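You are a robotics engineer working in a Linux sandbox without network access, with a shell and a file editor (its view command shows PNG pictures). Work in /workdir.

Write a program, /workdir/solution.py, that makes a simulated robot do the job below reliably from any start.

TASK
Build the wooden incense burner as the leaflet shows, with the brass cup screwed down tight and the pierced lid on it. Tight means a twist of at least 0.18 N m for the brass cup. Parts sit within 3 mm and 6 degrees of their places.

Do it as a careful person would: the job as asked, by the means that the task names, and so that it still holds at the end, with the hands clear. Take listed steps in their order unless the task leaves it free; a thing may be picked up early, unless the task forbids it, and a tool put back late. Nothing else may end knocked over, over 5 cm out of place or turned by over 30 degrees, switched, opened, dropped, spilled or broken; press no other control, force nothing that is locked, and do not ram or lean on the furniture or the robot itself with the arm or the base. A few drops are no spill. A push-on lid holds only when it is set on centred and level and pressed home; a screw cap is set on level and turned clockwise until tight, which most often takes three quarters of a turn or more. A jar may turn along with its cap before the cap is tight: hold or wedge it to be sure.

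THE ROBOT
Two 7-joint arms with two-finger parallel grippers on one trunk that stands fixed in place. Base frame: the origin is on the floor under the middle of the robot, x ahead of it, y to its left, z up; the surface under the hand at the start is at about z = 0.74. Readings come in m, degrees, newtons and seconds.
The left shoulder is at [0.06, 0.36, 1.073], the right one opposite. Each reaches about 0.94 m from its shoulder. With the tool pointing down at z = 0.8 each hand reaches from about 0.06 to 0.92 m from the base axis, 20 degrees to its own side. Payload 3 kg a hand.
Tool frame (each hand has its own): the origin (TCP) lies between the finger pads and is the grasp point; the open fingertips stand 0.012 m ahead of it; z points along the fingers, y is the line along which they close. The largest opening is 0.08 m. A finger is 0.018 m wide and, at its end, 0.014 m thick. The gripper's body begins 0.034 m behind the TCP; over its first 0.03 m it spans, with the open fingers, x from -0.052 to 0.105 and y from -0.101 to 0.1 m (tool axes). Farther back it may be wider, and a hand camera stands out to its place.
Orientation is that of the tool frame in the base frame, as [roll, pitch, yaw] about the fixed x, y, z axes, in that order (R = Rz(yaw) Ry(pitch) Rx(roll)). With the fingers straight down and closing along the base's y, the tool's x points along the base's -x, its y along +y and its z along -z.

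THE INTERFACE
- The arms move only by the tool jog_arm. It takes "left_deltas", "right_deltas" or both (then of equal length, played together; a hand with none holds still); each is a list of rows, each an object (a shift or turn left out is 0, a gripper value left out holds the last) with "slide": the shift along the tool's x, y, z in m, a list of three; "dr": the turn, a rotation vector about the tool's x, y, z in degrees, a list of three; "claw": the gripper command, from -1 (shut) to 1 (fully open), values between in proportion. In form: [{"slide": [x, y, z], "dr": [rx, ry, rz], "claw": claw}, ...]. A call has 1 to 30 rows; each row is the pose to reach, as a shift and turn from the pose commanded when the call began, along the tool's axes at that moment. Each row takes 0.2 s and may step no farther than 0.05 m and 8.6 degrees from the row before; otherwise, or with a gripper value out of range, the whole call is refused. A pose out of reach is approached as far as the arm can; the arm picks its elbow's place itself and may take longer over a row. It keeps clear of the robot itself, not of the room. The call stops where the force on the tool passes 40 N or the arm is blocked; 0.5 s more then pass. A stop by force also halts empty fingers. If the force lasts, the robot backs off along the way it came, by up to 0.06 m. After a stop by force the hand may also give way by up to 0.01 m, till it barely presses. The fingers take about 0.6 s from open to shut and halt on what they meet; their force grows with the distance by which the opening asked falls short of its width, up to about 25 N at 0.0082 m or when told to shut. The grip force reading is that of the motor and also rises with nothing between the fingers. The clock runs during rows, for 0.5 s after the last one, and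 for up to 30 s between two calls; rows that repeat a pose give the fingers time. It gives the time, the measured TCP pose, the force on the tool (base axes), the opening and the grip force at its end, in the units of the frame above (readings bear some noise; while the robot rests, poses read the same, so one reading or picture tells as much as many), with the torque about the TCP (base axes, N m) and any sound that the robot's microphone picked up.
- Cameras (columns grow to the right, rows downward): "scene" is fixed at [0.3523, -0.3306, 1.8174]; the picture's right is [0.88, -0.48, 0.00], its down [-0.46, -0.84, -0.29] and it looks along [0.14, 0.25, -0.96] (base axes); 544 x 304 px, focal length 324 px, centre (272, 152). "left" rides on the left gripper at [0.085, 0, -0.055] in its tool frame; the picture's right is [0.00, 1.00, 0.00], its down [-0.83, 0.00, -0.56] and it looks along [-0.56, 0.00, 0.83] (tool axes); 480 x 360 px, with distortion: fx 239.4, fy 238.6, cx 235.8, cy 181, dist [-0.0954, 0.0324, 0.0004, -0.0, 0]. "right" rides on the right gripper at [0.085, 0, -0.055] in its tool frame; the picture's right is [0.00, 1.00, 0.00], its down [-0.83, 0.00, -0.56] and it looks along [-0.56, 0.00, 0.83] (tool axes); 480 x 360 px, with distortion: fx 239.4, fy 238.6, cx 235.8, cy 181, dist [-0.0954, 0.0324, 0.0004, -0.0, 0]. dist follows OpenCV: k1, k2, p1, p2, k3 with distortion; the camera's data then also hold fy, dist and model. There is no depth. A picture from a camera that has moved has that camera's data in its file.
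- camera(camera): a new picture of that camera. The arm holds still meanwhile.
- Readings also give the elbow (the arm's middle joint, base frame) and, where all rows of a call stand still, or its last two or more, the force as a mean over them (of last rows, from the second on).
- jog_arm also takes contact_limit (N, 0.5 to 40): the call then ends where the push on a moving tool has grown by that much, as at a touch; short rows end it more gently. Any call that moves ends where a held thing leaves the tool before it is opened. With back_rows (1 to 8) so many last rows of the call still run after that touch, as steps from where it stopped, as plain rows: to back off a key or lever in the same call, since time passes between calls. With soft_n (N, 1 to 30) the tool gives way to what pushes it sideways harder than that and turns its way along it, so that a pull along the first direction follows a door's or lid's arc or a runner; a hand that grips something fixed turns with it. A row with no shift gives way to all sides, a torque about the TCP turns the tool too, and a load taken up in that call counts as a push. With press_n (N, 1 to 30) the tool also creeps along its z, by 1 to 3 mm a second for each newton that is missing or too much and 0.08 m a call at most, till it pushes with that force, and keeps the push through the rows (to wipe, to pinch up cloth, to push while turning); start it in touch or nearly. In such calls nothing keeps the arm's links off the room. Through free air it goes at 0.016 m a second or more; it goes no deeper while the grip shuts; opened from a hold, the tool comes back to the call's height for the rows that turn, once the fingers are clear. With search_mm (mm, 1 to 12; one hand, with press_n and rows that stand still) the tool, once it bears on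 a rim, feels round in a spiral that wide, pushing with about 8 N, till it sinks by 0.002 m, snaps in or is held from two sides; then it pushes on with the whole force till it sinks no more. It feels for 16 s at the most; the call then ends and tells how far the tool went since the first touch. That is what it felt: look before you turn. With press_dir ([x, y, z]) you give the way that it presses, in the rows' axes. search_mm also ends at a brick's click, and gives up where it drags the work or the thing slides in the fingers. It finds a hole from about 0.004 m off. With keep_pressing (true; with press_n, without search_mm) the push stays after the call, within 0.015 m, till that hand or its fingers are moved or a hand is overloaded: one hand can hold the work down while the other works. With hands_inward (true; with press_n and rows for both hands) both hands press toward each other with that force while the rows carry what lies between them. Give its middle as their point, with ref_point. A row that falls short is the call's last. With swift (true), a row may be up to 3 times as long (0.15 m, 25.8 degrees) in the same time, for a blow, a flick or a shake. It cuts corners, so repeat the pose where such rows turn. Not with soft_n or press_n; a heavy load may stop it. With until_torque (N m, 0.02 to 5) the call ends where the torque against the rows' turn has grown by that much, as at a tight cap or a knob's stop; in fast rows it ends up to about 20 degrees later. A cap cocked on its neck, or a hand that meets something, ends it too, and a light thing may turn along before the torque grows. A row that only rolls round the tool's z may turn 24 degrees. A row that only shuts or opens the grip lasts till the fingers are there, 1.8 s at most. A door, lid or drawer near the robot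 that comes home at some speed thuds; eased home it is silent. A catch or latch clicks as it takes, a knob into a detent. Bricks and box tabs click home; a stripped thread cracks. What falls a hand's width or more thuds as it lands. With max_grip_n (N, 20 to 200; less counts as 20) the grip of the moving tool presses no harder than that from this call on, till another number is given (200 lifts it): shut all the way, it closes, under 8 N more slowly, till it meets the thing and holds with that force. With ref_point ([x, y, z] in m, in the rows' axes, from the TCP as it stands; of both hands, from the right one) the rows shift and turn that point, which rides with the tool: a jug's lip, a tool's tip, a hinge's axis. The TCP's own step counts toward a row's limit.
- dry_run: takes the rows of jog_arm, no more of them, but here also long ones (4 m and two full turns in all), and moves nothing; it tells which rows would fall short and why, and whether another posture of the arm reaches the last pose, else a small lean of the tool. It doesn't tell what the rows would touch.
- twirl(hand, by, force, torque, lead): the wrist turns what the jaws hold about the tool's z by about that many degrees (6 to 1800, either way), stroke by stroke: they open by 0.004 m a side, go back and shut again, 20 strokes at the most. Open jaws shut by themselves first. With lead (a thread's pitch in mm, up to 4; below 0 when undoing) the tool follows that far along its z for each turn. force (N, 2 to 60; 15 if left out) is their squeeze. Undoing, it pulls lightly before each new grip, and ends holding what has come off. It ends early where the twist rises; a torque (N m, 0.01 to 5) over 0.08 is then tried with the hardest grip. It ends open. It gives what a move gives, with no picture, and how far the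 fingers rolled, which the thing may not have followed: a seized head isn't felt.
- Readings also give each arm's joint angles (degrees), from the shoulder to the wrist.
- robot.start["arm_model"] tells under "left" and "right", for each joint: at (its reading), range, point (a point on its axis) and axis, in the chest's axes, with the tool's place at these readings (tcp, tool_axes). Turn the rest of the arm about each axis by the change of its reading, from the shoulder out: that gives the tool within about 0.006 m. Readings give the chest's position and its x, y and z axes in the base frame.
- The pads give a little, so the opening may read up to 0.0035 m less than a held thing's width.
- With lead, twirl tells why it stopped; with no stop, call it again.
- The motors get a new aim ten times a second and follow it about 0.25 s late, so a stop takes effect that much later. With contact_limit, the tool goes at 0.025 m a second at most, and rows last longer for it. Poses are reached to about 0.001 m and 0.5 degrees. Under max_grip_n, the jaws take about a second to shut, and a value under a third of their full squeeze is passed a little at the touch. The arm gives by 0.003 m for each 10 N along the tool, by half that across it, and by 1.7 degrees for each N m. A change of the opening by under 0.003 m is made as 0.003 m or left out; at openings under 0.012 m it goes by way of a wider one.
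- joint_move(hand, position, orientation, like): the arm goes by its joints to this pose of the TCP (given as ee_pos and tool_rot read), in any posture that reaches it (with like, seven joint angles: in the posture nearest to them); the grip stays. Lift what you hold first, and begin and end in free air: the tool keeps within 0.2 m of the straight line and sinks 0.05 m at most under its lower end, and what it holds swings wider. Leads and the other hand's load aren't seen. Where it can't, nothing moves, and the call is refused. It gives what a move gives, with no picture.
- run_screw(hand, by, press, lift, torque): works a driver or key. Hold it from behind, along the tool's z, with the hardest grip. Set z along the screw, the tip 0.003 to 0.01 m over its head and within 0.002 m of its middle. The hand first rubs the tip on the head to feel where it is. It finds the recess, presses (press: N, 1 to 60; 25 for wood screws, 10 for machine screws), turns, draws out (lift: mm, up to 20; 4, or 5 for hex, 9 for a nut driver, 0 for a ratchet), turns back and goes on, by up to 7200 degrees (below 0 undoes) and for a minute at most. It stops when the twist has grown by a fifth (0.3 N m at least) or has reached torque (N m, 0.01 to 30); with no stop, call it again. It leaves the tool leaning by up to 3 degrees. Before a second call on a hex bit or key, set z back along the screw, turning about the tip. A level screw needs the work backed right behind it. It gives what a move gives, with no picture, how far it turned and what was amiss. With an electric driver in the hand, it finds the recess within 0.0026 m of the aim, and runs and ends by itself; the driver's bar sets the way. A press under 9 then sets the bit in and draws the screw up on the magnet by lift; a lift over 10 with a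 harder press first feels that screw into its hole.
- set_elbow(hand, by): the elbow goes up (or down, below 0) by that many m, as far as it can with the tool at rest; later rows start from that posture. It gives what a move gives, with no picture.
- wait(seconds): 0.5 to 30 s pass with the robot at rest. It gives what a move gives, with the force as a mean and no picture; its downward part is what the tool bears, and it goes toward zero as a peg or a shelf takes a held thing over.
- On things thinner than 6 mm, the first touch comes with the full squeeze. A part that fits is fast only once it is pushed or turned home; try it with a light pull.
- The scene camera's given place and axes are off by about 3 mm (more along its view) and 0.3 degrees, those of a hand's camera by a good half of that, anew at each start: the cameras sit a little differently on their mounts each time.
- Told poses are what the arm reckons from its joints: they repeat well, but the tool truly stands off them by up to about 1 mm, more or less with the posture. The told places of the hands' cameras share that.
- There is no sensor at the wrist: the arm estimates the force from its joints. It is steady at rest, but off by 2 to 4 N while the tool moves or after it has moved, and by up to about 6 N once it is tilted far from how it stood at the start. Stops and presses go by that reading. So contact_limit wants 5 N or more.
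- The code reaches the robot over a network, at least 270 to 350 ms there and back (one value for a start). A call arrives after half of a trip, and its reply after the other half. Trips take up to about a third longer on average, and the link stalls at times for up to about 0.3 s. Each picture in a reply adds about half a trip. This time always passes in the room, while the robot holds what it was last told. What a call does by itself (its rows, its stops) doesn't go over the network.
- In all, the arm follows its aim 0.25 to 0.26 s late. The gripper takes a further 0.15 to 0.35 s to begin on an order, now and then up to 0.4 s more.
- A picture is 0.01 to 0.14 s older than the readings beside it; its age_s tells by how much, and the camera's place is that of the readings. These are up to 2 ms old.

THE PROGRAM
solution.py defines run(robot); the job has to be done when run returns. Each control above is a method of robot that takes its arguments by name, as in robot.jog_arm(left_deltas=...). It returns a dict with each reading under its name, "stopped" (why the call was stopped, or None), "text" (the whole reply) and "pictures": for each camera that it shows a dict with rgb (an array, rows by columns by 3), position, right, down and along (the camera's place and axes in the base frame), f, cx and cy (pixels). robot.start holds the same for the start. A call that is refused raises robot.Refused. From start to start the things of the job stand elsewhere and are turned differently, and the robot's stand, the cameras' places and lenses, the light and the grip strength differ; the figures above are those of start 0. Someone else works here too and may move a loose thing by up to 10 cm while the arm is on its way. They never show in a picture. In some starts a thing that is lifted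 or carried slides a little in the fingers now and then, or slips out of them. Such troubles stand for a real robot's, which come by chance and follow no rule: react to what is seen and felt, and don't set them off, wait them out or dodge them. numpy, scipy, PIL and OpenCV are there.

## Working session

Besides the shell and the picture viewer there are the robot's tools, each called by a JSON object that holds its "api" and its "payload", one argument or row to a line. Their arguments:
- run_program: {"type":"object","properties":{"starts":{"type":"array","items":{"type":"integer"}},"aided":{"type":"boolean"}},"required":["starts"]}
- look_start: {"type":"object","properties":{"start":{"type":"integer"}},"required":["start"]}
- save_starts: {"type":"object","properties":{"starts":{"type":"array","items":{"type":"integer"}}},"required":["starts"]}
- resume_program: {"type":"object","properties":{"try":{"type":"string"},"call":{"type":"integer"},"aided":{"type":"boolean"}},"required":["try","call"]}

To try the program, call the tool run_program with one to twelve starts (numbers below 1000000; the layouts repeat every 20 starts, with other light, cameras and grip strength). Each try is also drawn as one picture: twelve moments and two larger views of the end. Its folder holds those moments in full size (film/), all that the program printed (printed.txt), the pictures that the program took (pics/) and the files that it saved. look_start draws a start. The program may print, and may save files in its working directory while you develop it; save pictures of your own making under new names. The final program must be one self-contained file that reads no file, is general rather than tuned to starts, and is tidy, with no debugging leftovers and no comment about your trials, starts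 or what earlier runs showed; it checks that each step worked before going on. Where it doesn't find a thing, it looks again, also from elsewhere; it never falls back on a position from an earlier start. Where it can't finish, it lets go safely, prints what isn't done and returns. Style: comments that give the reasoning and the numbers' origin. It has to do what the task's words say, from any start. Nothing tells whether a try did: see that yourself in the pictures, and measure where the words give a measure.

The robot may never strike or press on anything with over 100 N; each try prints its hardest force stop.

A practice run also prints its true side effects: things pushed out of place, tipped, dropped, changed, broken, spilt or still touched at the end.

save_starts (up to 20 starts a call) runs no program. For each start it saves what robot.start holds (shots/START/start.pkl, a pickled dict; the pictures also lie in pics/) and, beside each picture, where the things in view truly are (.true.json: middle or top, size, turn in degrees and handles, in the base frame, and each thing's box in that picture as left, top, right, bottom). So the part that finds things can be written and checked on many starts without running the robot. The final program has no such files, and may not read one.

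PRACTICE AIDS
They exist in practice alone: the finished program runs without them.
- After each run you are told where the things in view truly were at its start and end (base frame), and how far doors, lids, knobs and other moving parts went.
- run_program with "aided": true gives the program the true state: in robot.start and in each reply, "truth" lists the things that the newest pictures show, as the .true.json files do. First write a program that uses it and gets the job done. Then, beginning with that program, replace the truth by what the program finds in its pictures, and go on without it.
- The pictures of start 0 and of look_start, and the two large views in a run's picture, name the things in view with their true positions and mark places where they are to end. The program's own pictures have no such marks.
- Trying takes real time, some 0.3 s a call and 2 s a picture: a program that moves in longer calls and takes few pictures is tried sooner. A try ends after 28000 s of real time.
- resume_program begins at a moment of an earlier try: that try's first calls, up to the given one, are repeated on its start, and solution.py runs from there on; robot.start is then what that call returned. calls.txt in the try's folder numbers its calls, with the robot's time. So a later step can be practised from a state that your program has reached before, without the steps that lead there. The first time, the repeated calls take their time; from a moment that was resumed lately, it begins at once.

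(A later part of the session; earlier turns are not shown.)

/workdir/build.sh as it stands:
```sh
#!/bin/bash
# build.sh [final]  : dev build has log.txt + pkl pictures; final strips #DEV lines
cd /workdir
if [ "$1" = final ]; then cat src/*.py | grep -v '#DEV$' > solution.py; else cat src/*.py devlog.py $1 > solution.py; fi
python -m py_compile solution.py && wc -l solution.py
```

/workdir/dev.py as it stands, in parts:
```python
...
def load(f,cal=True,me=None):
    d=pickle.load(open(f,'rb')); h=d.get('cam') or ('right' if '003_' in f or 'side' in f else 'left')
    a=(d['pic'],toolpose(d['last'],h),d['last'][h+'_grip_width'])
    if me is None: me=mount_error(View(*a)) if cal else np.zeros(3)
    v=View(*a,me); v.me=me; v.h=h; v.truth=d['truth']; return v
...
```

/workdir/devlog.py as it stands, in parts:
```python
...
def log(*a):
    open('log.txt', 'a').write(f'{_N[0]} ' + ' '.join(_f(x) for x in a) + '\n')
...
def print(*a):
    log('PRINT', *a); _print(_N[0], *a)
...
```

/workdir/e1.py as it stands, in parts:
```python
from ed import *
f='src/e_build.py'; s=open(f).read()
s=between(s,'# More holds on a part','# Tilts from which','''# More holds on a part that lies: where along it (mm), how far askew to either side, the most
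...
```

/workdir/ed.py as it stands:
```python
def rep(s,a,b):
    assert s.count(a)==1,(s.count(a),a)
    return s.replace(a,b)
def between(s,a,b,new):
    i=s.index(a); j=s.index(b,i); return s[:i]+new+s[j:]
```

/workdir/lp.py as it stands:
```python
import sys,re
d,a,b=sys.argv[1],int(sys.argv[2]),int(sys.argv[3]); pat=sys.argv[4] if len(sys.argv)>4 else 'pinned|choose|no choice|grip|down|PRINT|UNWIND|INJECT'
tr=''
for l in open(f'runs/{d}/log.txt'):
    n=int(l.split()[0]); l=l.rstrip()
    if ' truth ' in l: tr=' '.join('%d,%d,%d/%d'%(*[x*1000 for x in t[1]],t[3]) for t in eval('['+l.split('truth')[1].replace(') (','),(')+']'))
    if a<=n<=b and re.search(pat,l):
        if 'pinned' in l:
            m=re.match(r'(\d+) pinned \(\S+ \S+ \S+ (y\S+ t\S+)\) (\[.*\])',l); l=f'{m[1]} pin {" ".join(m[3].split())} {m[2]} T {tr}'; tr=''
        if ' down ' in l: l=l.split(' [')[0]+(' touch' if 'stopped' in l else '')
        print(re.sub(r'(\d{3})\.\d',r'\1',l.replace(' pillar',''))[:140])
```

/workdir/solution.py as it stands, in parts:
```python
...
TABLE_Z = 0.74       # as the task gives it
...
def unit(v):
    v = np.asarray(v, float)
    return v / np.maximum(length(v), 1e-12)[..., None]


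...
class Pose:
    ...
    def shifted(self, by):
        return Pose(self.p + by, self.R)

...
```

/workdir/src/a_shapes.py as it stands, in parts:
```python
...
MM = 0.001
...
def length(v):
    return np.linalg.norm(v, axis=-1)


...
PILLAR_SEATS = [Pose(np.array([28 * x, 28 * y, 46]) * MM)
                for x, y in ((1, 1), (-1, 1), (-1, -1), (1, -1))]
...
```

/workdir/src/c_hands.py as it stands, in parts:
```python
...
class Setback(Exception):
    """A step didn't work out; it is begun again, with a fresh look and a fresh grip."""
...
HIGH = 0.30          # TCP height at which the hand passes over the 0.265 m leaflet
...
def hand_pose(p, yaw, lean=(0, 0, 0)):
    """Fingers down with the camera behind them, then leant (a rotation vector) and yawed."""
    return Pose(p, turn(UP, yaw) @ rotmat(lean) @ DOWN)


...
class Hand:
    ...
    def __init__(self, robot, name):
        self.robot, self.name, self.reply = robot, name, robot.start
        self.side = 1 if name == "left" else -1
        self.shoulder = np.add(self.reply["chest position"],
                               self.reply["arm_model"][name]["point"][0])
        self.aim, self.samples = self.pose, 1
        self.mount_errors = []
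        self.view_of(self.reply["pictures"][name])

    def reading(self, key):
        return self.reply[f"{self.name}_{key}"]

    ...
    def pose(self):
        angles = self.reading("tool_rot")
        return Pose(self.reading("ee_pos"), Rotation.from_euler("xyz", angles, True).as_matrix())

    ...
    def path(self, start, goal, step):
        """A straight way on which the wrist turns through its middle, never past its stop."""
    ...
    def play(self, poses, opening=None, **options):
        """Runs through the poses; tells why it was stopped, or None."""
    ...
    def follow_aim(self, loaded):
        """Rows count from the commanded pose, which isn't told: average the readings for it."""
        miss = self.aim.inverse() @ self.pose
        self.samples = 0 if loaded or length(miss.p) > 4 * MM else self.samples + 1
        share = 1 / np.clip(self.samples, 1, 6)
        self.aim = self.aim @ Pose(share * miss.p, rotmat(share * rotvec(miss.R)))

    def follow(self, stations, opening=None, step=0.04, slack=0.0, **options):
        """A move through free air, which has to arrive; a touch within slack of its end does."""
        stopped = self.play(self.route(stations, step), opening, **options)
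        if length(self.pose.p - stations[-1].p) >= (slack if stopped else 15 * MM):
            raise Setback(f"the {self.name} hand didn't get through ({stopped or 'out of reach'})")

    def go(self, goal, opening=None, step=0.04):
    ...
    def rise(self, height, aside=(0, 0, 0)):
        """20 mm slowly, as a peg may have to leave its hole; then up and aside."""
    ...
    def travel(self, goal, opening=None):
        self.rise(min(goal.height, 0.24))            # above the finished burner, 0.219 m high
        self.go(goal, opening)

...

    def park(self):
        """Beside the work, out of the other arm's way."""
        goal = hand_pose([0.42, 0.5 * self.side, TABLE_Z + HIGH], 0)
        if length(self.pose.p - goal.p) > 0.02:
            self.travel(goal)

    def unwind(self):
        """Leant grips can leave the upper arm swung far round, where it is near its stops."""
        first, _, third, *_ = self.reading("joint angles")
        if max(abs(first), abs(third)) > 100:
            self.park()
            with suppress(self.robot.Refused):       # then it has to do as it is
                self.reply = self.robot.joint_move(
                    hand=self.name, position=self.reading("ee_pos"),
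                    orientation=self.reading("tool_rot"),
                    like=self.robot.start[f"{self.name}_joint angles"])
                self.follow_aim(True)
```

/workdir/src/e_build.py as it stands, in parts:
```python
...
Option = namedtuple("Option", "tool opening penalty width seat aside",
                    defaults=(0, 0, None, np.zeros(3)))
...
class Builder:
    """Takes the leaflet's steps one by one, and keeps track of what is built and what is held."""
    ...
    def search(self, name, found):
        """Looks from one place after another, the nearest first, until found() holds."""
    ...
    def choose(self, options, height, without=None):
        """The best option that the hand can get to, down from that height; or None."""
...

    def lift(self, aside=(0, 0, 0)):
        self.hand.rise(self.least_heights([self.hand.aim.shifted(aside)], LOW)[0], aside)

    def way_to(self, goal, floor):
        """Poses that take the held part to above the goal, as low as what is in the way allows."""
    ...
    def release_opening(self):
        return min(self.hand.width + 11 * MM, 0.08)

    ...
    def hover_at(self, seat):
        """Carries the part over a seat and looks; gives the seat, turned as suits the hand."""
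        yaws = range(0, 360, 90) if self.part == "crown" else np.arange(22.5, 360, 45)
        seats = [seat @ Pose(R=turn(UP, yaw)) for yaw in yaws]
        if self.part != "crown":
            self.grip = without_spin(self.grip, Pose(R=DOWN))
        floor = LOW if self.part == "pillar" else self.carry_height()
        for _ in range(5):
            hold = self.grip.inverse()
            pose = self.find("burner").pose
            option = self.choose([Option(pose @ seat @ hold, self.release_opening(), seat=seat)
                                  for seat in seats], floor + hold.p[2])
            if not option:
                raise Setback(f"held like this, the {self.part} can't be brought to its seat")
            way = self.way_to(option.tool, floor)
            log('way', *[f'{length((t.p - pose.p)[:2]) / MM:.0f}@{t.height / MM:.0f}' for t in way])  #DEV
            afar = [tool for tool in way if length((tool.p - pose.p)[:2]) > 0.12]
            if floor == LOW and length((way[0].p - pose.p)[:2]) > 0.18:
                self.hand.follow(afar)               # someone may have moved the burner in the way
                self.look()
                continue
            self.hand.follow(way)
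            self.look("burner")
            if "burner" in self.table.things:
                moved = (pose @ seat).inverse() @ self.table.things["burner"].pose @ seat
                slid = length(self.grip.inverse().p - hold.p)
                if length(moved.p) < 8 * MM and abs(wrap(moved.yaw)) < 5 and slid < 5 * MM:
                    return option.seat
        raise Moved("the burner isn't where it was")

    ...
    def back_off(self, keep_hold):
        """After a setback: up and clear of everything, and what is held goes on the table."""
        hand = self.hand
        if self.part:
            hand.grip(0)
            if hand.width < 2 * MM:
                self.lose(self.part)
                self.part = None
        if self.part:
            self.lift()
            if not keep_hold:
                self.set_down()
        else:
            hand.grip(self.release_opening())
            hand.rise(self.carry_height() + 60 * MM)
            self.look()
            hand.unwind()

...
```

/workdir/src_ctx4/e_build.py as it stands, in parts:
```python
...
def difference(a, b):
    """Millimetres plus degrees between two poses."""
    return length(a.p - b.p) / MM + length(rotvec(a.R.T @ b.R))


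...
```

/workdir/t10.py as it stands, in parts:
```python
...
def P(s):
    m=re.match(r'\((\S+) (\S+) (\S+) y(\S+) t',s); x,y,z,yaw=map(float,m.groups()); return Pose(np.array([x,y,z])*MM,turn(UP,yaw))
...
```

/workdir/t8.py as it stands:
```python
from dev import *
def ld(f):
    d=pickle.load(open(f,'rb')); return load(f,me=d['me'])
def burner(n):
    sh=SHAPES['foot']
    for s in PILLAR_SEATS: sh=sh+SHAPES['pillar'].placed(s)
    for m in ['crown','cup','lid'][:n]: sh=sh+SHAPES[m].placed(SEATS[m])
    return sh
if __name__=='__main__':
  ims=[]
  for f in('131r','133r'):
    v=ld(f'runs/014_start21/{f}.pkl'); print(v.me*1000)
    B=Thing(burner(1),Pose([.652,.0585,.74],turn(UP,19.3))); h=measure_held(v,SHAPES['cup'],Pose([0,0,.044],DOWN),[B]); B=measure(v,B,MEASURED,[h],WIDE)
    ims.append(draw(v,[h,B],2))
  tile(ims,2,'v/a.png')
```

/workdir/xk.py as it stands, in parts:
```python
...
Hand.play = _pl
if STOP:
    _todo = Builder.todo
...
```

```bash
cd /workdir && sed -n '/^11[0-9] /,/^12[5-9] /p' runs/061_start17/log.txt | grep -v hyp | cut -c1-260; echo; sed -n '/^8[4-9] /,/^9[5-9] /p' runs/061_start9/log.txt | grep -v hyp | cut -c1-230; echo;  sed -n '/^29[5-9] /,/^30[5-9] /p' runs/061_start15/log.txt | grep -v hyp | cut -c1-230; echo; sed -n '/^2[2-9] /,/^3[0-9] /p' runs/061_start2/log.txt | grep -v hyp | cut -c1-230
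```

```text
110 grip pillar 0.0157 (0.0 -1.1 56.3 y-124.9 t0.2)
112 choose left -3.7 61 (485.2 102.7 842.0 y-14.9 t0.1) 6
112 way 244@136 220@156 195@166 171@166 147@166 124@166 101@146 78@136 57@136 41@136 41@136
114 held pillar (447.4 192.3 850.7 y-34.1 t0.3)s0.53 (0.3 -0.3 56.2 y-0.0 t0.2)
114 table None rack(452.3 285.6 738.8 y67.2 t0.1)s0.95 burner(460.9 71.5 740.5 y-262.3 t0.2)s0.86 crown lid(516.4 -382.4 740.3 y4.4 t0.0)s0.87 cup(534.2 -178.8 739.1 y26.9 t0.0)s0.84 racked [0.86, 0.85]
114 truth ('pillar', [0.447, 0.193, 0.885], -89.0, 1)
115 choose left -3.6 61 (485.5 103.3 842.6 y-14.8 t0.1) 6
115 way 122@166 99@166 77@146 56@136 40@136 40@136
117 held pillar (484.8 102.4 820.5 y-14.6 t1.2)s0.69 (0.3 -0.9 55.2 y-0.1 t1.4)
117 table burner rack crown burner(461.0 72.4 740.6 y-262.3 t0.3)s0.78 lid cup racked [0.86, 0.85]
117 truth ('pillar', [0.485, 0.103, 0.854], -70.0, 1)
118   >> jog_arm heard: thud, thud, thud, thud stopped in row 5 (left hand): the force on the tool passed its limit at 344 N (the readings are from after the stop); the commanded pose is now the me
118 INJECT 1 (500.7 98.3 876.9 y-14.5 t2.0)
118 PRINT Setback: INJECTED slip.
119   >> jog_arm heard: thud, thud, thud, thud
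122 table None rack(452.1 285.9 739.7 y67.1 t0.0)s0.97 crown burner(446.8 84.0 740.1 y-258.1 t0.2)s0.64 lid racked [0.86, 0.85]
122 truth ('pillar', [0.926, -0.658, 0.009], -48.0, 90) ('pillar', [-0.658, -2.079, 0.01], -35.0, 93)
125 UNWIND [-6.0, -27.0, -15.1, 150.3, -7.8, 56.1, -15.6]

85 choose left -8.1 15 (403.1 -92.7 842.1 y-82.9 t0.2) 6
85 way 330@136 306@136 283@136 260@136 237@136 215@136 193@136 172@136 152@136 133@136 116@136 102@136 93@136 90@136 90@136 70@136 53@136 39@136 39@136
87 held pillar (483.1 28.1 820.6 y-65.6 t0.7)s0.61 (-0.2 -0.4 55.7 y-0.0 t0.3)
87 table None crown rack burner(383.6 -58.3 740.1 y74.4 t0.1)s0.81 lid cup racked [0.7, 0.78]
87 truth ('pillar', [0.483, 0.029, 0.855], -120.0, 1)
88 choose left -8.2 15 (403.0 -92.8 841.8 y-83.1 t0.4) 6
88 way 132@136 116@136 102@136 93@136 90@136 90@136 71@136 53@136 40@136 40@136
89   >> jog_arm heard: thud, thud, thud
89 INJECT 8 (402.9 -92.6 875.6 y-82.9 t0.6)
89 PRINT Setback: INJECTED slip.
93 table None rack crown(607.3 -111.7 740.0 y14.8 t0.2)s0.82 burner(287.5 -88.4 739.7 y-245.0 t0.3)s0.55 lid cup(524.7 -258.4 738.2 y17.9 t0.0)s0.76 racked [0.7, 0.78]
93 truth ('pillar', [0.729, 0.495, 0.749], 6.0, 90) ('pillar', [0.504, -0.295, 0.748], -5.0, 90) ('pillar', [0.685, 0.285, 0.749], 132.0, 90)
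96 count (288.1 -88.0 740.1 y-244.9 t0.0)s0.80 [0.   0.   0.   0.01] [np.float64(4.1), np.float64(4.0), np.float64(5.1), np.float64(7.1)]

296 held pillar (542.7 -117.0 820.9 y66.4 t0.2)s0.59 (0.1 0.3 55.2 y0.0 t0.2)
296 table None crown(651.5 -247.0 739.9 y-12.4 t0.2)s0.86 burner rack(467.2 102.6 738.9 y-65.3 t0.2)s0.61 lid cup pillar(595.3 16.2 748.6 y-214.5 t90.0)s0.49 racked []
296 truth ('pillar', [0.561, 0.039, 0.749], 55.0, 90) ('pillar', [0.542, -0.117, 0.855], 146.0, 1)
297 choose right -6.3 19 (679.3 -85.7 840.2 y87.4 t0.4) 6
297 way 141@136 118@136 97@135 76@135 57@135 43@145 39@145 39@145
299 held pillar (679.3 -86.8 830.4 y87.1 t0.3)s0.46 (0.8 0.1 55.0 y-0.0 t0.2)
299 table burner crown burner(664.3 -49.7 740.9 y64.9 t0.2)s0.82 rack(452.2 131.7 738.7 y-245.0 t0.0)s0.53 lid cup pillar(532.7 59.3 748.6 y-34.5 t90.0)s0.52 racked []
299 truth ('pillar', [0.561, 0.039, 0.749], 55.0, 90) ('pillar', [0.678, -0.087, 0.864], 166.0, 0)
300   >> jog_arm heard: thud, thud, thud
300 INJECT 1 (678.1 -85.9 861.8 y87.5 t0.4)
300 PRINT Setback: INJECTED slip.
301   >> jog_arm heard: thud, thud, thud, thud
304 table None crown rack lid cup pillar(596.2 -118.3 748.6 y-6.0 t90.0)s0.52 racked []
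304 truth ('pillar', [0.517, 0.09, 0.749], 20.0, 90) ('pillar', [0.45, 0.221, 0.749], -163.0, 90) ('pillar', [0.629, -0.122, 0.749], 83.0, 90) ('pillar', [-0.194, 1.405, 0.009], -67.0, 90)
307 table None rack(461.9 99.0 738.0 y-243.9 t0.0)s0.83 crown(649.7 -247.5 740.9 y77.6 t0.0)s0.79 burner(594.6 -0.4 743.7 y32.0 t0.2)s0.50 lid(523.5 -408.5 738.9 y-14.5 t0.0)s0.81 cup pillar(596.8 -117.4 748.6 y-7.5 t90.0)s0.52 ra

22 held pillar (658.9 -37.1 819.3 y-42.5 t0.3)s0.56 (0.1 0.4 55.9 y0.0 t0.4)
22 table burner rack crown burner(640.6 0.9 741.0 y-19.8 t0.1)s0.72 lid cup(639.3 -242.2 739.0 y-18.9 t0.1)s0.77 racked [0.76, 0.76, 0.67]
23 INJECT 2 (657.0 -35.0 857.9 y-42.6 t0.6)
23 PRINT Setback: INJECTED slip.
27 table None rack crown burner(653.6 -19.0 741.0 y1.4 t0.3)s0.85 lid cup(638.3 -240.7 739.8 y-18.7 t0.0)s0.81 pillar(511.0 -66.2 748.6 y13.5 t90.0)s0.52 racked [0.76, 0.76, 0.67]
27 truth ('pillar', [0.548, -0.057, 0.749], 103.0, 90)
30 count (654.3 -19.1 739.2 y1.3 t0.1)s0.86 [0.   0.02 0.   0.  ] [np.float64(5.2), np.float64(4.8), np.float64(5.8), np.float64(3.3)]
```

```bash
cd /workdir && cat > t45.py <<'EOF'
from t10 import *
for d in sys.argv[1:]:
    L=open(d+'/log.txt').read().split('\n')
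    fs=sorted(glob.glob(d+'/[0-9]*.pkl'),key=lambda f:int(os.path.basename(f)[:-5])); N=[int(os.path.basename(f)[:-5]) for f in fs]
    held=burner=None
    for i,l in enumerate(L):
        m=re.match(r'(\d+) held pillar (\([^)]*\))',l)
        if m: held=P(m[2])
        m=re.search(r'burner(\([^)]*\))',l)
        if m: burner=P(m[1])
        m=re.match(r'(\d+) INJECT (\d+) (\([^)]*\))',l)
        if m:
            n=int(m[1]); p=P(m[3]); off=min(length(((burner@s).p-p.p)[:2]) for s in PILLAR_SEATS)
            if length((p.p-burner.p)[:2])>.06: continue
            k=np.searchsorted(N,n); T=pickle.load(open(fs[k],'rb'))['truth']
            print(d[9:],n,'row',m[2],f'off{off/MM:.1f} h{p.height/MM-56:.0f}','KEPT' if any(' down ' in x for x in L[i:i+4]) else '',[(t['centre'][2],int(length(np.array(t['centre'][:2])-p.p[:2])/MM)) for t in T if t['name']=='brass pillar' and t['centre'][2]!=.791])
EOF
python t45.py runs/061_*; grep -h "left the tool" runs/0[2-6]*/log.txt | wc -l; python - <<'EOF'
import glob,re
# what the program was doing when natural slips/slides were noticed
from collections import Counter
C=Counter()
for f in glob.glob('/workdir/runs/0[3-6]*/log.txt'):
    L=open(f).read().split('\n')
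    for i,l in enumerate(L):
        if 'left the tool' in l and '>>' in l:
            prev=[x.split()[1] for x in L[max(0,i-4):i] if x.split()[1] not in('>>','truth','hyp')]
            C[prev[-1] if prev else '']+=1
print(C)
EOF
```

```text
start1 236 row 3 off0.5 h60 KEPT [(0.775, 202), (0.821, 56), (0.821, 80)]
start11 18 row 3 off0.4 h61  [(0.749, 174)]
start11 445 row 3 off0.6 h60 KEPT [(0.821, 76), (0.775, 146), (0.821, 53)]
start15 22 row 1 off22.7 h129  [(0.749, 556)]
start15 300 row 1 off1.1 h66  [(0.749, 238), (0.749, 382), (0.749, 60), (0.009, 1727)]
start16 32 row 3 off0.4 h62  [(0.749, 284)]
start16 254 row 6 off21.7 h78  [(0.749, 61), (0.821, 77), (0.821, 90)]
start17 118 row 1 off16.7 h81  [(0.009, 867), (0.01, 2466)]
start17 220 row 3 off0.7 h61 KEPT [(0.775, 195), (0.009, 1008), (0.821, 56), (0.01, 2388)]
start2 23 row 2 off0.5 h62  [(0.749, 111)]
start2 137 row 3 off0.7 h62 KEPT [(0.775, 216), (0.821, 56)]
start2 299 row 2 off2.3 h61 KEPT [(0.775, 221), (0.821, 55), (0.821, 77), (0.821, 54)]
start3 26 row 4 off22.7 h80  [(0.748, 133)]
start3 193 row 3 off0.9 h60 KEPT [(0.775, 187), (0.749, 292), (0.821, 54)]
start3 280 row 0 off20.3 h80  [(0.821, 73), (0.775, 71), (0.821, 97)]
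start9 27 row 3 off0.3 h62 KEPT [(0.775, 167)]
start9 89 row 8 off0.2 h80  [(0.749, 672), (0.748, 226), (0.749, 471)]
start9 205 row 1 off0.5 h60  [(0.749, 720), (0.749, 116), (0.821, 55), (0.749, 528)]
start9 352 row 3 off1.3 h61 KEPT [(0.821, 55), (0.775, 174), (0.821, 79), (0.749, 580)]
69
Counter({'grip': 44, 'choose': 18, 'way': 2, 'PRINT': 1})
```

```bash
cd /workdir && python lp.py 061_start3 26 192; echo; python lp.py 061_start1 18 110; sed -n '/^9[5-9] /,/^109 /p' runs/061_start1/log.txt | grep "table" | head -6| sed -E 's/(rack|crown|cup|lid|burner)\([^)]*\)s[0-9.]*/\1/g' | cut -c1-200;  sed -n '/^10[0-9] /,/^119 /p' runs/061_start2/log.txt | grep "table" | head -6| sed -E 's/(rack|crown|cup|lid|burner)\([^)]*\)s[0-9.]*/\1/g' | cut -c1-200
```

```text
26 INJECT 4 (560 -32.6 876 y-73.1 t0.1)
26 PRINT Setback: INJECTED slip.
43 pin [617 89.7 745] y-199 t85.1 T 617,88,748/90
46 choose left 45.0 -93 (637 83.0 753 y-163 t0.0) 28
51 PRINT Setback: the isn't where it was.
61 pin [617. 87.2 748] y-199 t85.9 T 617,88,748/90
62 choose left 55.7 86 (597 94.4 753 y15.1 t0.0) 14
69 grip 0.0158 (-45.7 -32.6 4.4 y-144 t90.1)
70 no choice left 0
77 choose left -22.1 127 (510 180 752 y60.0 t0.1) 159
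79 down (510 180 753 y60.1 t0.1)
92 pin [526 200. 745] y-142 t85.7 T 509,250,749/90 794,182,749/90 526,202,748/90
93 choose left 30.8 -76 (509 187 756 y-142 t135) 86
101 grip 0.0158 (34.1 -0.1 44.9 y4.1 t135)
103 choose left -18.3 39 (670 420 795 y0.0 t135) 227
106 down (669 420 796 y0.2 t134)
118 pin [677 419 776. ] y-29.2 t0.2 T 508,250,748/90 794,182,749/90 677,421,775/180
119 choose left -20.0 25 (677 419 796 y-14.2 t0.0) 54
126 grip 0.0158 (0.4 0.7 56.2 y14.9 t0.1)
128 choose left -6.7 52 (554 -55.6 841 y-32.9 t0.4) 6
131 choose left -6.1 52 (554 -54.7 840 y-32.9 t0.4) 6
151 pin [508 249 748] y81.2 t88.7 T 508,250,748/90 794,182,749/90
152 choose left -11.0 -37 (505 228 756 y-98.5 t135) 129
160 grip 0.0158 (-15.6 0.1 -4.6 y-189 t44.9)
162 choose left -22.7 7 (510 180 795 y-60.0 t135) 249
165 down (510 179 796 y-59.9 t134)
177 pin [514 173. 776] y1.9 t0.2 T 514,174,775/180 794,182,749/90
178 choose left -20.0 24 (514 172 796 y-43.1 t0.0) 54
185 grip 0.0158 (-0.3 -0.3 55.7 y-45.1 t0.2)
187 choose left -3.9 48 (564 1.5 841 y-32.6 t0.2) 6
190 choose left -3.3 48 (563 1.8 841 y-32.7 t0.2) 6

18 INJECT 5 (574 168 886 y-34.9 t0.0)
18 PRINT Setback: INJECTED slip.
31 pin [643. 200 748] y-179 t88.4 T 644,201,749/90
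32 choose left 51.5 95 (664 200 756 y35.0 t25.0) 9
39 grip 0.0158 (-13.1 -7.9 2.0 y-144 t69.7)
40 no choice left 0
41 choose left -29.5 20 (430 100 755 y-60.0 t25.1) 181
43 down (430 99.9 755 y-59.7 t25.1)
55 pin [420 124 748] y-250 t89.1 T 421,124,748/90
56 choose left -17.7 9 (427 105 756 y-70.9 t135) 129
63 grip 0.0158 (-15.9 -0.1 -4.1 y-177 t45.1)
65 choose left -25.7 25 (470 20.0 795 y-60.0 t134) 219
67 down (470 19.2 796 y-60.1 t135) touch
79 pin [473 12.3 775] y-21.0 t0.1 T 474,12,775/0
80 choose left -19.8 19 (473 12.3 796 y-66.0 t0.0) 54
87 grip 0.0158 (0.4 0.1 56.1 y-45.1 t0.1)
89 choose left -3.8 68 (688 39.3 841 y-4.3 t0.2) 6
92 choose left -3.9 68 (688 39.1 841 y-4.1 t0.5) 6
108 PRINT Setback: the isn't where it seemed to be.
104 table pillar rack crown burner cup lid pillar(702.0 30.0 740.0 y0.0 t0.0)s0.47 racked [0.76, 0.73, 0.81]
106 table pillar rack crown burner cup lid racked [0.75, 0.77, 0.79]
108 table pillar rack crown burner cup lid racked [0.77, 0.75, 0.73]
110 table None rack crown burner cup lid racked [0.77, 0.75, 0.73]
113 table rack rack burner crown cup lid racked [0.74, 0.8, 0.83]
126 table None rack burner crown cup lid pillar(525.3 81.5 747.1 y-241.9 t90.0)s0.58 racked [0.8, 0.83]
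100 table None rack crown burner lid cup pillar(631.2 273.8 740.3 y17.9 t0.0)s0.56 racked []
103 table burner rack crown burner lid cup pillar racked [0.65]
114 table pillar rack crown burner lid cup racked [0.74, 0.81, 0.81]
116 table pillar crown rack burner lid cup racked [0.77, 0.67, 0.64]
118 table pillar crown rack burner lid cup racked [0.63, 0.63, 0.68]
120 table None crown rack burner lid cup racked [0.63, 0.63, 0.68]
```

```bash
cd /workdir && python lp.py 061_start15 135 375; python lp.py 061_start15 500 540 'PRINT|table|fall' | cut -c1-60; sed -n '530,536p' runs/061_start15/calls.txt
```

```text
135 INJECT 7 (574 38.5 875 y79.4 t0.0)
135 PRINT Setback: INJECTED slip.
148 pin [475 213 747] y-187 t89.8 T 561,39,749/90 403,59,749/90 474,213,749/90
150 choose right 34.5 -105 (496 211 753 y-7.2 t0.0) 58
157 grip 0.0156 (-14.3 -0.0 5.3 y-180 t89.9)
158 no choice right 0
159 choose right -31.5 -19 (390 -140 753 y60.0 t0.1) 100
161 down (390 -140 753 y59.9 t0.3) touch
173 pin [ 379 -159 748] y-119 t88.5 T 561,39,749/90 403,59,749/90 379,-160,748/90
174 choose right -19.1 -19 (390 -141 756 y59.6 t135) 137
181 grip 0.0156 (-15.4 -0.6 -4.6 y-166 t45.0)
183 choose right -18.7 10 (430 -100 795 y90.0 t135) 197
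185 down (430 -99.7 797 y89.8 t135) touch
197 pin [430 -92.6 776. ] y-20.6 t0.5 T 561,39,749/90 403,59,749/90 429,-92,775/0
198 choose right -19.9 -26 (430 -92.8 796 y54.4 t0.0) 54
205 grip 0.0154 (-0.1 0.4 56.1 y75.0 t0.0)
207 choose right -3.0 -78 (653 -11.1 840 y-2.6 t0.2) 6
210 choose right -2.4 57 (652 -10.7 839 y-227 t0.2) 6
226 pin [404 59.2 749. ] y-155 t87.6 T 561,39,749/90 403,59,749/90
228 choose right 21.9 -72 (385 50.3 753 y24.9 t0.0) 33
235 grip 0.0156 (-55.6 -0.1 4.4 y-179 t89.9)
236 no choice right 0
239 choose right -23.6 104 (430 -140 752 y-180 t0.2) 85
242 down (430 -139 753 y-179 t0.2) touch
251 UNWIND [-29.9, -26.5, 8.6, 150, 4.5, 56.8, -24.9]
257 pin [ 412 -139 747] y-181 t88.3 T 561,39,749/90 411,-140,748/90
258 choose right -12.5 -76 (433 -139 756 y-0.9 t135) 105
265 grip 0.0156 (-15.3 0.2 -4.3 y-190 t45.0)
267 choose right -18.7 -13 (470 -140 796 y60.0 t135) 197
270 down (470 -139 797 y60.1 t134) touch
278 UNWIND [-29.7, -26.5, 8.2, 150, 4.2, 56.6, -24.9]
284 pin [ 473 -132 776] y11.0 t0.2 T 561,39,749/90 473,-132,775/0
285 choose right -19.7 -18 (473 -131 796 y56.0 t0.0) 54
292 grip 0.0154 (-0.1 0.5 55.9 y45.1 t0.1)
294 choose right -6.8 19 (679 -85.9 841 y87.4 t0.3) 6
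297 choose right -6.3 19 (679 -85.7 840 y87.4 t0.4) 6
300 INJECT 1 (678 -85.9 861 y87.5 t0.4)
300 PRINT Setback: INJECTED slip.
328 pin [ 630 -122 748] y-187 t89.1 T 517,90,749/90 629,-122,749/90
330 choose right 53.6 -111 (609 -119 756 y-42.5 t25.0) 31
333 PRINT Setback: the right hand didn't get through (stopped in row 6 (right hand): the force on the tool changed by as much as was asked; 
345 pin [ 630 -122 749] y-186 t88.6 T 517,90,749/90 629,-122,749/90
347 choose right 54.9 70 (609 -120 756 y-221 t25.0) 33
351 PRINT Setback: the right hand didn't get through (stopped in row 3 (right hand): the force on the tool changed by as much as was asked; 
374 PRINT Setback: the burner is nowhere to be seen.
505 PRINT Setback: the part slipped out of the fingers.
509 table None rack crown lid(523 -408 739 y8.3 t0.0)s0.85 c
512 table None rack crown lid(522 -407 740 y16.3 t0.0)s0.84 
514 table None rack crown burner(589 8.0 739 y23.2 t0.0)s0.5
518 table rack crown(650 -247 740 y-12.2 t0.1)s0.76 burner l
520 table rack crown(649 -247 740 y-12.2 t0.2)s0.76 burner l
522 table rack crown(649 -247 740 y-12.3 t0.2)s0.80 burner(5
523   >> dry_run right hand would fall short: row 7, 8, 9, 1
535 PRINT Setback: the right hand didn't get through (out of
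537   >> dry_run right hand would fall short: row 1, 2, 3, 4
538   >> dry_run right hand would fall short: row 1, 2, 3, 4
539   >> dry_run right hand would fall short: row 1, 2, 3, 4
540   >> dry_run right hand would fall short: row 1, 2, 3, 4
530 1221.7 s jog_arm
531 1223.2 s jog_arm
532 1225.8 s jog_arm
533 1227.8 s dry_run
534 1231.6 s jog_arm
535 1232.7 s jog_arm
536 1233.8 s jog_arm
```

```bash
cd /workdir && sed -n '/^523 /,/^537 /p' runs/061_start15/log.txt | grep -v "hyp\|truth" | cut -c1-330; python - <<'EOF'
import pickle,glob
for f in sorted(glob.glob('/workdir/runs/061_start15/5[2-9]*.pkl'))[:6]:
    d=pickle.load(open(f,'rb'))['last']; print(f[-8:],d['right_joint angles'],d['right_ee_pos'],d['right_tool_rot'])
d=pickle.load(open('/workdir/shots/0/start.pkl','rb')); print(d['arm_model']['right']['range'],d['arm_model']['left']['range'])
EOF
grep "fall short" runs/061_start15/log.txt | wc -l; sed -n '/^57[0-9] /,/^59[0-9] /p' runs/061_start15/log.txt | grep -v "hyp\|truth\|fall short" | cut -c1-150 | head
```

```text
523   >> dry_run right hand would fall short: row 7, 8, 9, 10, 11 (row 7: joint 2, 7 at its end (1 is at the shoulder); short by 0.001 m and 40.0 degrees; another post
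524 choose right 29.8 -59 (529.8 -263.0 756.0 y-1.9 t25.0) 14
528 close pillar (585.2 -263.8 748.6 y-180.4 t90.0)s0.74
531 grip pillar 0.0158 (-48.1 -0.0 30.7 y-176.3 t115.0)
533 choose right -7.0 -19 (390.0 -140.0 796.5 y60.0 t115.0) 135
535 PRINT Setback: the right hand didn't get through (out of reach).
537   >> dry_run right hand would fall short: row 1, 2, 3, 4, 5, 6 (row 1: joint 6, 7 at its end (1 is at the shoulder); short by 0.018 m and 1.0 degrees; another post
520r.pkl [-32.6, -7.3, 41.8, 142.0, 7.0, 43.4, -32.1] [0.5187, -0.2871, 0.9657] [-179.9, 0.2, -144.0]
522r.pkl [-38.3, -7.9, 52.5, 141.3, 8.8, 43.8, 31.6] [0.5135, -0.2474, 0.966] [-179.9, 0.2, 155.9]
528r.pkl [-132.6, -30.5, 143.7, 152.3, -23.0, -23.5, 43.7] [0.5143, -0.2622, 0.788] [-180.0, 25.0, 178.1]
[[-164.0, 164.0], [-99.0, 99.0], [-164.0, 164.0], [6.0, 174.0], [-164.0, 164.0], [-33.0, 179.0], [-209.0, 119.0]] [[-164.0, 164.0], [-99.0, 99.0], [-164.0, 164.0], [6.0, 174.0], [-164.0, 164.0], [-33.0, 179.0], [-209.0, 119.0]]
254
576 no choice right 136
```

```bash
cd /workdir && cat > /tmp/e8.py <<'EOF'
from ed import *
s=open('src/c_hands.py').read()
s=rep(s,'''        if length(self.pose.p - stations[-1].p) >= (slack if stopped else 15 * MM):
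            raise Setback(f"the {self.name} hand didn't get through ({stopped or 'out of reach'})")
''','''        if stopped and length(self.pose.p - stations[-1].p) >= slack:
            raise Setback(f"the {self.name} hand has met something")
        if difference(self.pose, stations[-1]) > 20:
            self.unwind()
            raise Setback(f"the {self.name} hand didn't reach far enough")
''')
s=rep(s,'''        self.aim, self.samples = self.pose, 1
''','''        # Beside the work, out of the other arm's way.
        self.parked = hand_pose([0.42, 0.5 * self.side, TABLE_Z + HIGH], 0)
        self.aim, self.samples = self.pose, 1
''')
s=between(s+'@@@','''    def park(self):''','@@@','''    def park(self):
        if length(self.pose.p - self.parked.p) > 0.02:
            self.travel(self.parked)

    def unwind(self):
        """Leant grips can leave the upper arm swung far round, where it is near its stops."""
        first, _, third, *_ = self.reading("joint angles")
        if max(abs(first), abs(third)) < 100:
            return
        self.rise(HIGH)
        self.play(self.path(self.aim, self.parked, 0.04))
        # A move by the joints swings wide, so it is only made far from the work.
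        if length(self.pose.p - self.parked.p) < 0.1:
            angles = Rotation.from_matrix(self.parked.R).as_euler("xyz", True)
            with suppress(self.robot.Refused):       # then it has to do as it is
                self.reply = self.robot.joint_move(
                    hand=self.name, position=self.parked.p.tolist(), orientation=angles.tolist(),
                    like=self.robot.start[f"{self.name}_joint angles"])
                self.follow_aim(True)


''')[:-3]
open('src/c_hands.py','w').write(s)
s=open('src/e_build.py').read()
s=rep(s,'''            option = self.choose([Option(pose @ seat @ hold, self.release_opening(), seat=seat)
                                  for seat in seats], floor + hold.p[2])
''','''            option = self.choose([Option(pose @ turned @ hold, self.release_opening(), seat=turned)
                                  for turned in seats], floor + hold.p[2])
'''.replace('turned','place'))
s=rep(s,'''            way = self.way_to(option.tool, floor)
''','''            way = self.way_to(option.tool.shifted(self.sidestep(option.tool)), floor)
''')
s=rep(s,'''    def lift(self, aside=(0, 0, 0)):
''','''    def sidestep(self, tool):
        """A pillar waits beside its hole: one that falls right into it can wedge and spring out."""
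        outward = unit((tool.p - self.table.last_seen["burner"].pose.p) * [1, 1, 0])
        return outward * (15 * MM if self.part == "pillar" else 0)

    def lift(self, aside):
''')
s=rep(s,"            self.lift()\n","            self.lift(self.sidestep(hand.aim))\n")
open('src/e_build.py','w').write(s)
s=open('xk.py').read()
s=s[:s.index('if STOP:')]+'''class _Done(Exception): pass
if STOP:
    def _add(s, name): raise _Done
    Builder.add = _add
    _run2 = run
    def run(robot):
        try: _run2(robot)
        except _Done: print('PILLARS DONE')
'''
open('xk.py','w').write(s)
EOF
PYTHONPATH=. python /tmp/e8.py; ./build.sh final; awk 'length>100' solution.py; grep -n "follow_aim" -A6 src/c_hands.py | sed -n '8,16p'; ./build.sh xk.py
```

```text
1999 solution.py
157-        miss = self.aim.inverse() @ self.pose
158-        self.samples = 0 if loaded or length(miss.p) > 4 * MM else self.samples + 1
159-        share = 1 / np.clip(self.samples, 1, 6)
160-        self.aim = self.aim @ Pose(share * miss.p, rotmat(share * rotvec(miss.R)))
161-
--
221:                self.follow_aim(True)
222-
223-
2087 solution.py
```

```bash
cd /workdir && sed -i 's/self.samples = 0 if loaded or length(miss.p) > 4 \* MM else/self.samples = 0 if loaded or difference(self.aim, self.pose) > 5 else/' src/c_hands.py && ./build.sh final && awk 'length>100' solution.py; ./build.sh xk.py
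```

```text
1999 solution.py
2087 solution.py
```

{"api": "run_program", "payload": {
  "starts": [0,4,5,6,10,13,15,17],
  "aided": true
}}

```text
start 0: the program ran to its end; ended at 1174 s after 603 calls; force stops 0; side effects: none; picture: runs/062_start0/film.png
truly, at the start (base frame, m): burner foot middle [0.532, -0.096, 0.806], turned 93.0 degrees; brass pillar middle [0.559, 0.22, 0.791], turned -124.0 degrees; brass pillar middle [0.533, 0.182, 0.791], turned -124.0 degrees; brass pillar middle [0.508, 0.144, 0.791], turned -124.0 degrees; brass pillar middle [0.482, 0.106, 0.791], turned -124.0 degrees; burner crown middle [0.663, -0.283, 0.77], turned -142.0 degrees; pierced lid middle [0.436, -0.282, 0.766], turned -97.0 degrees; brass cup middle [0.577, -0.483, 0.766], turned 106.0 degrees; pillar rack middle [0.52, 0.163, 0.753], turned -124.0 degrees; leaflet middle [0.872, 0.051, 0.873], turned -85.0 degrees
truly, at the end (base frame, m): burner foot middle [0.507, -0.106, 0.806], turned 74.0 degrees; brass pillar middle [0.488, -0.072, 0.821], turned -90.0 degrees; brass pillar middle [0.527, -0.14, 0.821], turned -62.0 degrees; brass pillar middle [0.542, -0.087, 0.821], turned -96.0 degrees; brass pillar middle [0.473, -0.125, 0.821], turned -70.0 degrees; burner crown middle [0.663, -0.283, 0.77], turned -142.0 degrees; pierced lid middle [0.436, -0.282, 0.766], turned -97.0 degrees; brass cup middle [0.577, -0.483, 0.766], turned 106.0 degrees; pillar rack middle [0.52, 0.163, 0.753], turned -124.0 degrees; leaflet middle [0.873, 0.051, 0.873], turned -85.0 degrees
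20 Setback: INJECTED slip.
142 Setback: INJECTED slip.
198 Setback: INJECTED slip.
255 Setback: the part slipped out of the fingers.
371 Setback: INJECTED slip.
384 Setback: the pillar isn't where it seemed to be.
489 Setback: the right hand has met something.
603 PILLARS DONE

start 4: the program ran to its end; ended at 664 s after 351 calls; force stops 0; side effects: none; picture: runs/062_start4/film.png
truly, at the start (base frame, m): burner foot middle [0.627, 0.072, 0.806], turned 21.0 degrees; brass pillar middle [0.532, 0.339, 0.791], turned -82.0 degrees; brass pillar middle [0.538, 0.294, 0.791], turned -82.0 degrees; brass pillar middle [0.545, 0.248, 0.791], turned -82.0 degrees; brass pillar middle [0.552, 0.203, 0.791], turned -82.0 degrees; burner crown middle [0.649, -0.152, 0.77], turned 97.0 degrees; pierced lid middle [0.402, -0.091, 0.766], turned 109.0 degrees; brass cup middle [0.654, -0.32, 0.766], turned -40.0 degrees; pillar rack middle [0.542, 0.271, 0.753], turned -82.0 degrees; leaflet middle [0.899, 0.028, 0.873], turned -87.0 degrees
truly, at the end (base frame, m): burner foot middle [0.618, 0.069, 0.806], turned 15.0 degrees; brass pillar middle [0.598, 0.034, 0.821], turned 141.0 degrees; brass pillar middle [0.583, 0.088, 0.821], turned 23.0 degrees; brass pillar middle [0.638, 0.103, 0.821], turned -164.0 degrees; brass pillar middle [0.652, 0.049, 0.821], turned -135.0 degrees; burner crown middle [0.649, -0.152, 0.77], turned 97.0 degrees; pierced lid middle [0.402, -0.091, 0.766], turned 109.0 degrees; brass cup middle [0.654, -0.32, 0.766], turned -40.0 degrees; pillar rack middle [0.542, 0.271, 0.753], turned -81.0 degrees; leaflet middle [0.899, 0.028, 0.873], turned -87.0 degrees
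21 Setback: INJECTED slip.
125 Setback: the pillar isn't where it was.
145 Setback: INJECTED slip.
199 Setback: INJECTED slip.
287 Setback: INJECTED slip.
351 PILLARS DONE

start 5: the program ran to its end; ended at 954 s after 454 calls; force stops 0; side effects: none; picture: runs/062_start5/film.png
truly, at the start (base frame, m): burner foot middle [0.52, 0.033, 0.806], turned 152.0 degrees; brass pillar middle [0.66, 0.332, 0.791], turned -94.0 degrees; brass pillar middle [0.656, 0.286, 0.791], turned -94.0 degrees; brass pillar middle [0.653, 0.24, 0.791], turned -94.0 degrees; brass pillar middle [0.65, 0.194, 0.791], turned -94.0 degrees; burner crown middle [0.636, -0.223, 0.77], turned 86.0 degrees; pierced lid middle [0.66, -0.098, 0.766], turned 96.0 degrees; brass cup middle [0.649, 0.042, 0.766], turned 94.0 degrees; pillar rack middle [0.655, 0.263, 0.753], turned -94.0 degrees
truly, at the end (base frame, m): burner foot middle [0.52, 0.033, 0.806], turned 152.0 degrees; brass pillar middle [0.558, 0.045, 0.821], turned 165.0 degrees; brass pillar middle [0.483, 0.021, 0.821], turned -149.0 degrees; brass pillar middle [0.532, -0.004, 0.821], turned -151.0 degrees; brass pillar middle [0.509, 0.071, 0.821], turned 119.0 degrees; burner crown middle [0.636, -0.223, 0.77], turned 86.0 degrees; pierced lid middle [0.66, -0.098, 0.766], turned 96.0 degrees; brass cup middle [0.47, 0.38, 0.766], turned -118.0 degrees; pillar rack middle [0.655, 0.263, 0.753], turned -94.0 degrees; leaflet middle [0.837, 0.129, 0.873], turned -97.0 degrees
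26 Setback: INJECTED slip.
89 Setback: INJECTED slip.
173 Setback: neither hand had a free way to the pillar.
254 Setback: INJECTED slip.
387 Setback: INJECTED slip.
454 PILLARS DONE

start 6: the program ran to its end; ended at 614 s after 293 calls; force stops 0; side effects: none; picture: runs/062_start6/film.png
truly, at the start (base frame, m): burner foot middle [0.489, 0.129, 0.806], turned 159.0 degrees; brass pillar middle [0.643, 0.402, 0.791], turned -91.0 degrees; brass pillar middle [0.642, 0.356, 0.791], turned -91.0 degrees; brass pillar middle [0.641, 0.31, 0.791], turned -91.0 degrees; brass pillar middle [0.64, 0.264, 0.791], turned -91.0 degrees; burner crown middle [0.578, -0.109, 0.77], turned 136.0 degrees; pierced lid middle [0.434, -0.281, 0.766], turned 33.0 degrees; brass cup middle [0.753, -0.148, 0.766], turned -170.0 degrees
truly, at the end (base frame, m): burner foot middle [0.489, 0.128, 0.806], turned 159.0 degrees; brass pillar middle [0.643, 0.402, 0.791], turned -91.0 degrees; brass pillar middle [0.489, 0.195, 0.771], turned -61.0 degrees; brass pillar middle [0.525, 0.145, 0.821], turned -127.0 degrees; brass pillar middle [0.505, 0.092, 0.821], turned -122.0 degrees; burner crown middle [0.578, -0.109, 0.77], turned 136.0 degrees; pierced lid middle [0.434, -0.281, 0.766], turned 33.0 degrees; brass cup middle [0.753, -0.148, 0.766], turned -170.0 degrees; pillar rack middle [0.642, 0.333, 0.753], turned -91.0 degrees
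18 Setback: INJECTED slip.
76 Setback: INJECTED slip.
131 Setback: INJECTED slip.
146 Setback: neither hand had a free way to the pillar.
162 Setback: neither hand had a free way to the pillar.
183 Setback: the pillar isn't where it was.
197 Setback: neither hand had a free way to the pillar.
218 Setback: the pillar isn't where it was.
232 Setback: neither hand had a free way to the pillar.
253 Setback: the pillar isn't where it was.
267 Setback: neither hand had a free way to the pillar.
288 Setback: the pillar isn't where it was.
293 Not done: pillar, pillar, crown, cup, screwing, lid.

start 10: the program ran to its end; ended at 1897 s after 942 calls; force stops 0; side effects: burner pillar is still touched; picture: runs/062_start10/film.png
truly, at the start (base frame, m): burner foot middle [0.519, -0.16, 0.806], turned -48.0 degrees; brass pillar middle [0.594, 0.19, 0.791], turned -82.0 degrees; brass pillar middle [0.6, 0.144, 0.791], turned -82.0 degrees; brass pillar middle [0.606, 0.099, 0.791], turned -82.0 degrees; brass pillar middle [0.613, 0.053, 0.791], turned -82.0 degrees; burner crown middle [0.452, 0.139, 0.77], turned 57.0 degrees; pierced lid middle [0.778, -0.317, 0.766], turned 156.0 degrees; brass cup middle [0.4, -0.318, 0.766], turned -20.0 degrees; pillar rack middle [0.603, 0.121, 0.753], turned -82.0 degrees; leaflet middle [0.836, -0.022, 0.873], turned -84.0 degrees
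truly, at the end (base frame, m): burner foot middle [0.554, -0.164, 0.806], turned -69.0 degrees; brass pillar middle [0.59, -0.18, 0.821], turned -101.0 degrees; brass pillar middle [0.537, -0.2, 0.821], turned -43.0 degrees; brass pillar middle [0.518, -0.148, 0.821], turned -93.0 degrees; burner crown middle [0.452, 0.139, 0.77], turned 57.0 degrees; pierced lid middle [0.778, -0.317, 0.766], turned 156.0 degrees; brass cup middle [0.4, -0.318, 0.766], turned -20.0 degrees
18 Setback: INJECTED slip.
111 Setback: the pillar isn't where it seemed to be.
125 Setback: INJECTED slip.
235 Setback: INJECTED slip.
371 Setback: INJECTED slip.
423 Setback: the pillar isn't where it seemed to be.
479 Setback: the pillar is nowhere to be seen.
531 Setback: the pillar is nowhere to be seen.
582 Setback: the pillar is nowhere to be seen.
633 Setback: the pillar is nowhere to be seen.
684 Setback: the pillar is nowhere to be seen.
735 Setback: the pillar is nowhere to be seen.
786 Setback: the pillar is nowhere to be seen.
837 Setback: the pillar is nowhere to be seen.
888 Setback: the pillar is nowhere to be seen.
939 Setback: the pillar is nowhere to be seen.
942 Not done: pillar, crown, cup, screwing, lid.

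start 13: the program ran to its end; ended at 1266 s after 652 calls; force stops 0; side effects: none; picture: runs/062_start13/film.png
truly, at the start (base frame, m): burner foot middle [0.626, -0.01, 0.806], turned 71.0 degrees; brass pillar middle [0.431, 0.301, 0.791], turned -93.0 degrees; brass pillar middle [0.429, 0.255, 0.791], turned -93.0 degrees; brass pillar middle [0.427, 0.209, 0.791], turned -93.0 degrees; brass pillar middle [0.424, 0.163, 0.791], turned -93.0 degrees; burner crown middle [0.352, -0.086, 0.77], turned 108.0 degrees; pierced lid middle [0.504, -0.255, 0.766], turned -55.0 degrees; brass cup middle [0.285, -0.298, 0.766], turned -46.0 degrees; pillar rack middle [0.428, 0.232, 0.753], turned -93.0 degrees; leaflet middle [0.824, -0.039, 0.873], turned -91.0 degrees
truly, at the end (base frame, m): burner foot middle [0.626, -0.01, 0.806], turned 71.0 degrees; brass pillar middle [0.591, -0.027, 0.821], turned 165.0 degrees; brass pillar middle [0.609, 0.025, 0.821], turned -151.0 degrees; brass pillar middle [0.662, 0.008, 0.821], turned 77.0 degrees; brass pillar middle [0.644, -0.046, 0.821], turned 17.0 degrees; burner crown middle [0.352, -0.089, 0.77], turned 110.0 degrees; pierced lid middle [0.504, -0.255, 0.766], turned -55.0 degrees; brass cup middle [0.285, -0.298, 0.766], turned -46.0 degrees; leaflet middle [0.824, -0.039, 0.873], turned -91.0 degrees
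20 Setback: INJECTED slip.
149 Setback: INJECTED slip.
153 Setback: the part slipped out of the fingers.
177 Setback: the part slipped out of the fingers.
225 Setback: the part slipped out of the fingers.
249 Setback: the part slipped out of the fingers.
345 Setback: the pillar isn't where it seemed to be.
362 Setback: INJECTED slip.
465 Setback: the pillar isn't where it seemed to be.
484 Setback: INJECTED slip.
513 Setback: the pillar has slid in the fingers.
539 Setback: the part slipped out of the fingers.
563 Setback: the part slipped out of the fingers.
612 Setback: the part slipped out of the fingers.
652 PILLARS DONE

start 15: the program ran to its end; ended at 1181 s after 591 calls; force stops 0; side effects: none; picture: runs/062_start15/film.png
truly, at the start (base frame, m): burner foot middle [0.662, -0.049, 0.806], turned 155.0 degrees; brass pillar middle [0.439, 0.163, 0.791], turned -65.0 degrees; brass pillar middle [0.458, 0.121, 0.791], turned -65.0 degrees; brass pillar middle [0.477, 0.08, 0.791], turned -65.0 degrees; brass pillar middle [0.496, 0.038, 0.791], turned -65.0 degrees; burner crown middle [0.649, -0.247, 0.77], turned -103.0 degrees; pierced lid middle [0.522, -0.407, 0.766], turned -146.0 degrees; brass cup middle [0.672, -0.413, 0.766], turned -67.0 degrees; pillar rack middle [0.467, 0.101, 0.753], turned -65.0 degrees
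truly, at the end (base frame, m): burner foot middle [0.672, -0.054, 0.806], turned 154.0 degrees; brass pillar middle [0.635, -0.066, 0.821], turned 146.0 degrees; brass pillar middle [0.685, -0.092, 0.821], turned -49.0 degrees; brass pillar middle [0.66, -0.017, 0.821], turned 47.0 degrees; brass pillar middle [0.709, -0.041, 0.821], turned -129.0 degrees; burner crown middle [0.649, -0.247, 0.77], turned -103.0 degrees; brass cup middle [0.672, -0.413, 0.766], turned -67.0 degrees; leaflet middle [0.877, -0.139, 0.873], turned -92.0 degrees; pillar rack middle [0.467, 0.101, 0.753], turned -65.0 degrees
24 Setback: INJECTED slip.
120 Setback: the pillar isn't where it seemed to be.
137 Setback: INJECTED slip.
163 Setback: the part slipped out of the fingers.
176 Setback: the pillar isn't where it seemed to be.
260 Setback: the pillar isn't where it seemed to be.
277 Setback: INJECTED slip.
376 Setback: the pillar isn't where it seemed to be.
393 Setback: INJECTED slip.
411 Setback: the pillar isn't where it was.
454 Setback: the part slipped out of the fingers.
476 Setback: the part slipped out of the fingers.
552 Setback: the part slipped out of the fingers.
591 PILLARS DONE

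start 17: the program ran to its end; ended at 444 s after 260 calls; force stops 0; side effects: none; picture: runs/062_start17/film.png
truly, at the start (base frame, m): burner foot middle [0.461, 0.072, 0.806], turned 98.0 degrees; brass pillar middle [0.477, 0.343, 0.791], turned -113.0 degrees; brass pillar middle [0.459, 0.301, 0.791], turned -113.0 degrees; brass pillar middle [0.441, 0.258, 0.791], turned -113.0 degrees; brass pillar middle [0.424, 0.216, 0.791], turned -113.0 degrees; burner crown middle [0.379, -0.212, 0.77], turned 172.0 degrees; pierced lid middle [0.516, -0.378, 0.766], turned 14.0 degrees; brass cup middle [0.532, -0.173, 0.766], turned -162.0 degrees; pillar rack middle [0.45, 0.28, 0.753], turned -113.0 degrees; leaflet middle [0.708, 0.073, 0.873], turned -94.0 degrees
truly, at the end (base frame, m): burner foot middle [0.461, 0.072, 0.806], turned 98.0 degrees; brass pillar middle [0.429, 0.096, 0.821], turned -105.0 degrees; brass pillar middle [0.437, 0.04, 0.821], turned -68.0 degrees; brass pillar middle [0.484, 0.103, 0.821], turned 102.0 degrees; brass pillar middle [0.492, 0.047, 0.821], turned -178.0 degrees; burner crown middle [0.379, -0.212, 0.77], turned 172.0 degrees; pierced lid middle [0.516, -0.378, 0.766], turned 14.0 degrees; brass cup middle [0.532, -0.173, 0.766], turned -162.0 degrees; pillar rack middle [0.45, 0.28, 0.753], turned -113.0 degrees; leaflet middle [0.708, 0.073, 0.873], turned -94.0 degrees
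18 Setback: INJECTED slip.
72 Setback: INJECTED slip.
170 Setback: INJECTED slip.
222 Setback: INJECTED slip.
260 PILLARS DONE
```

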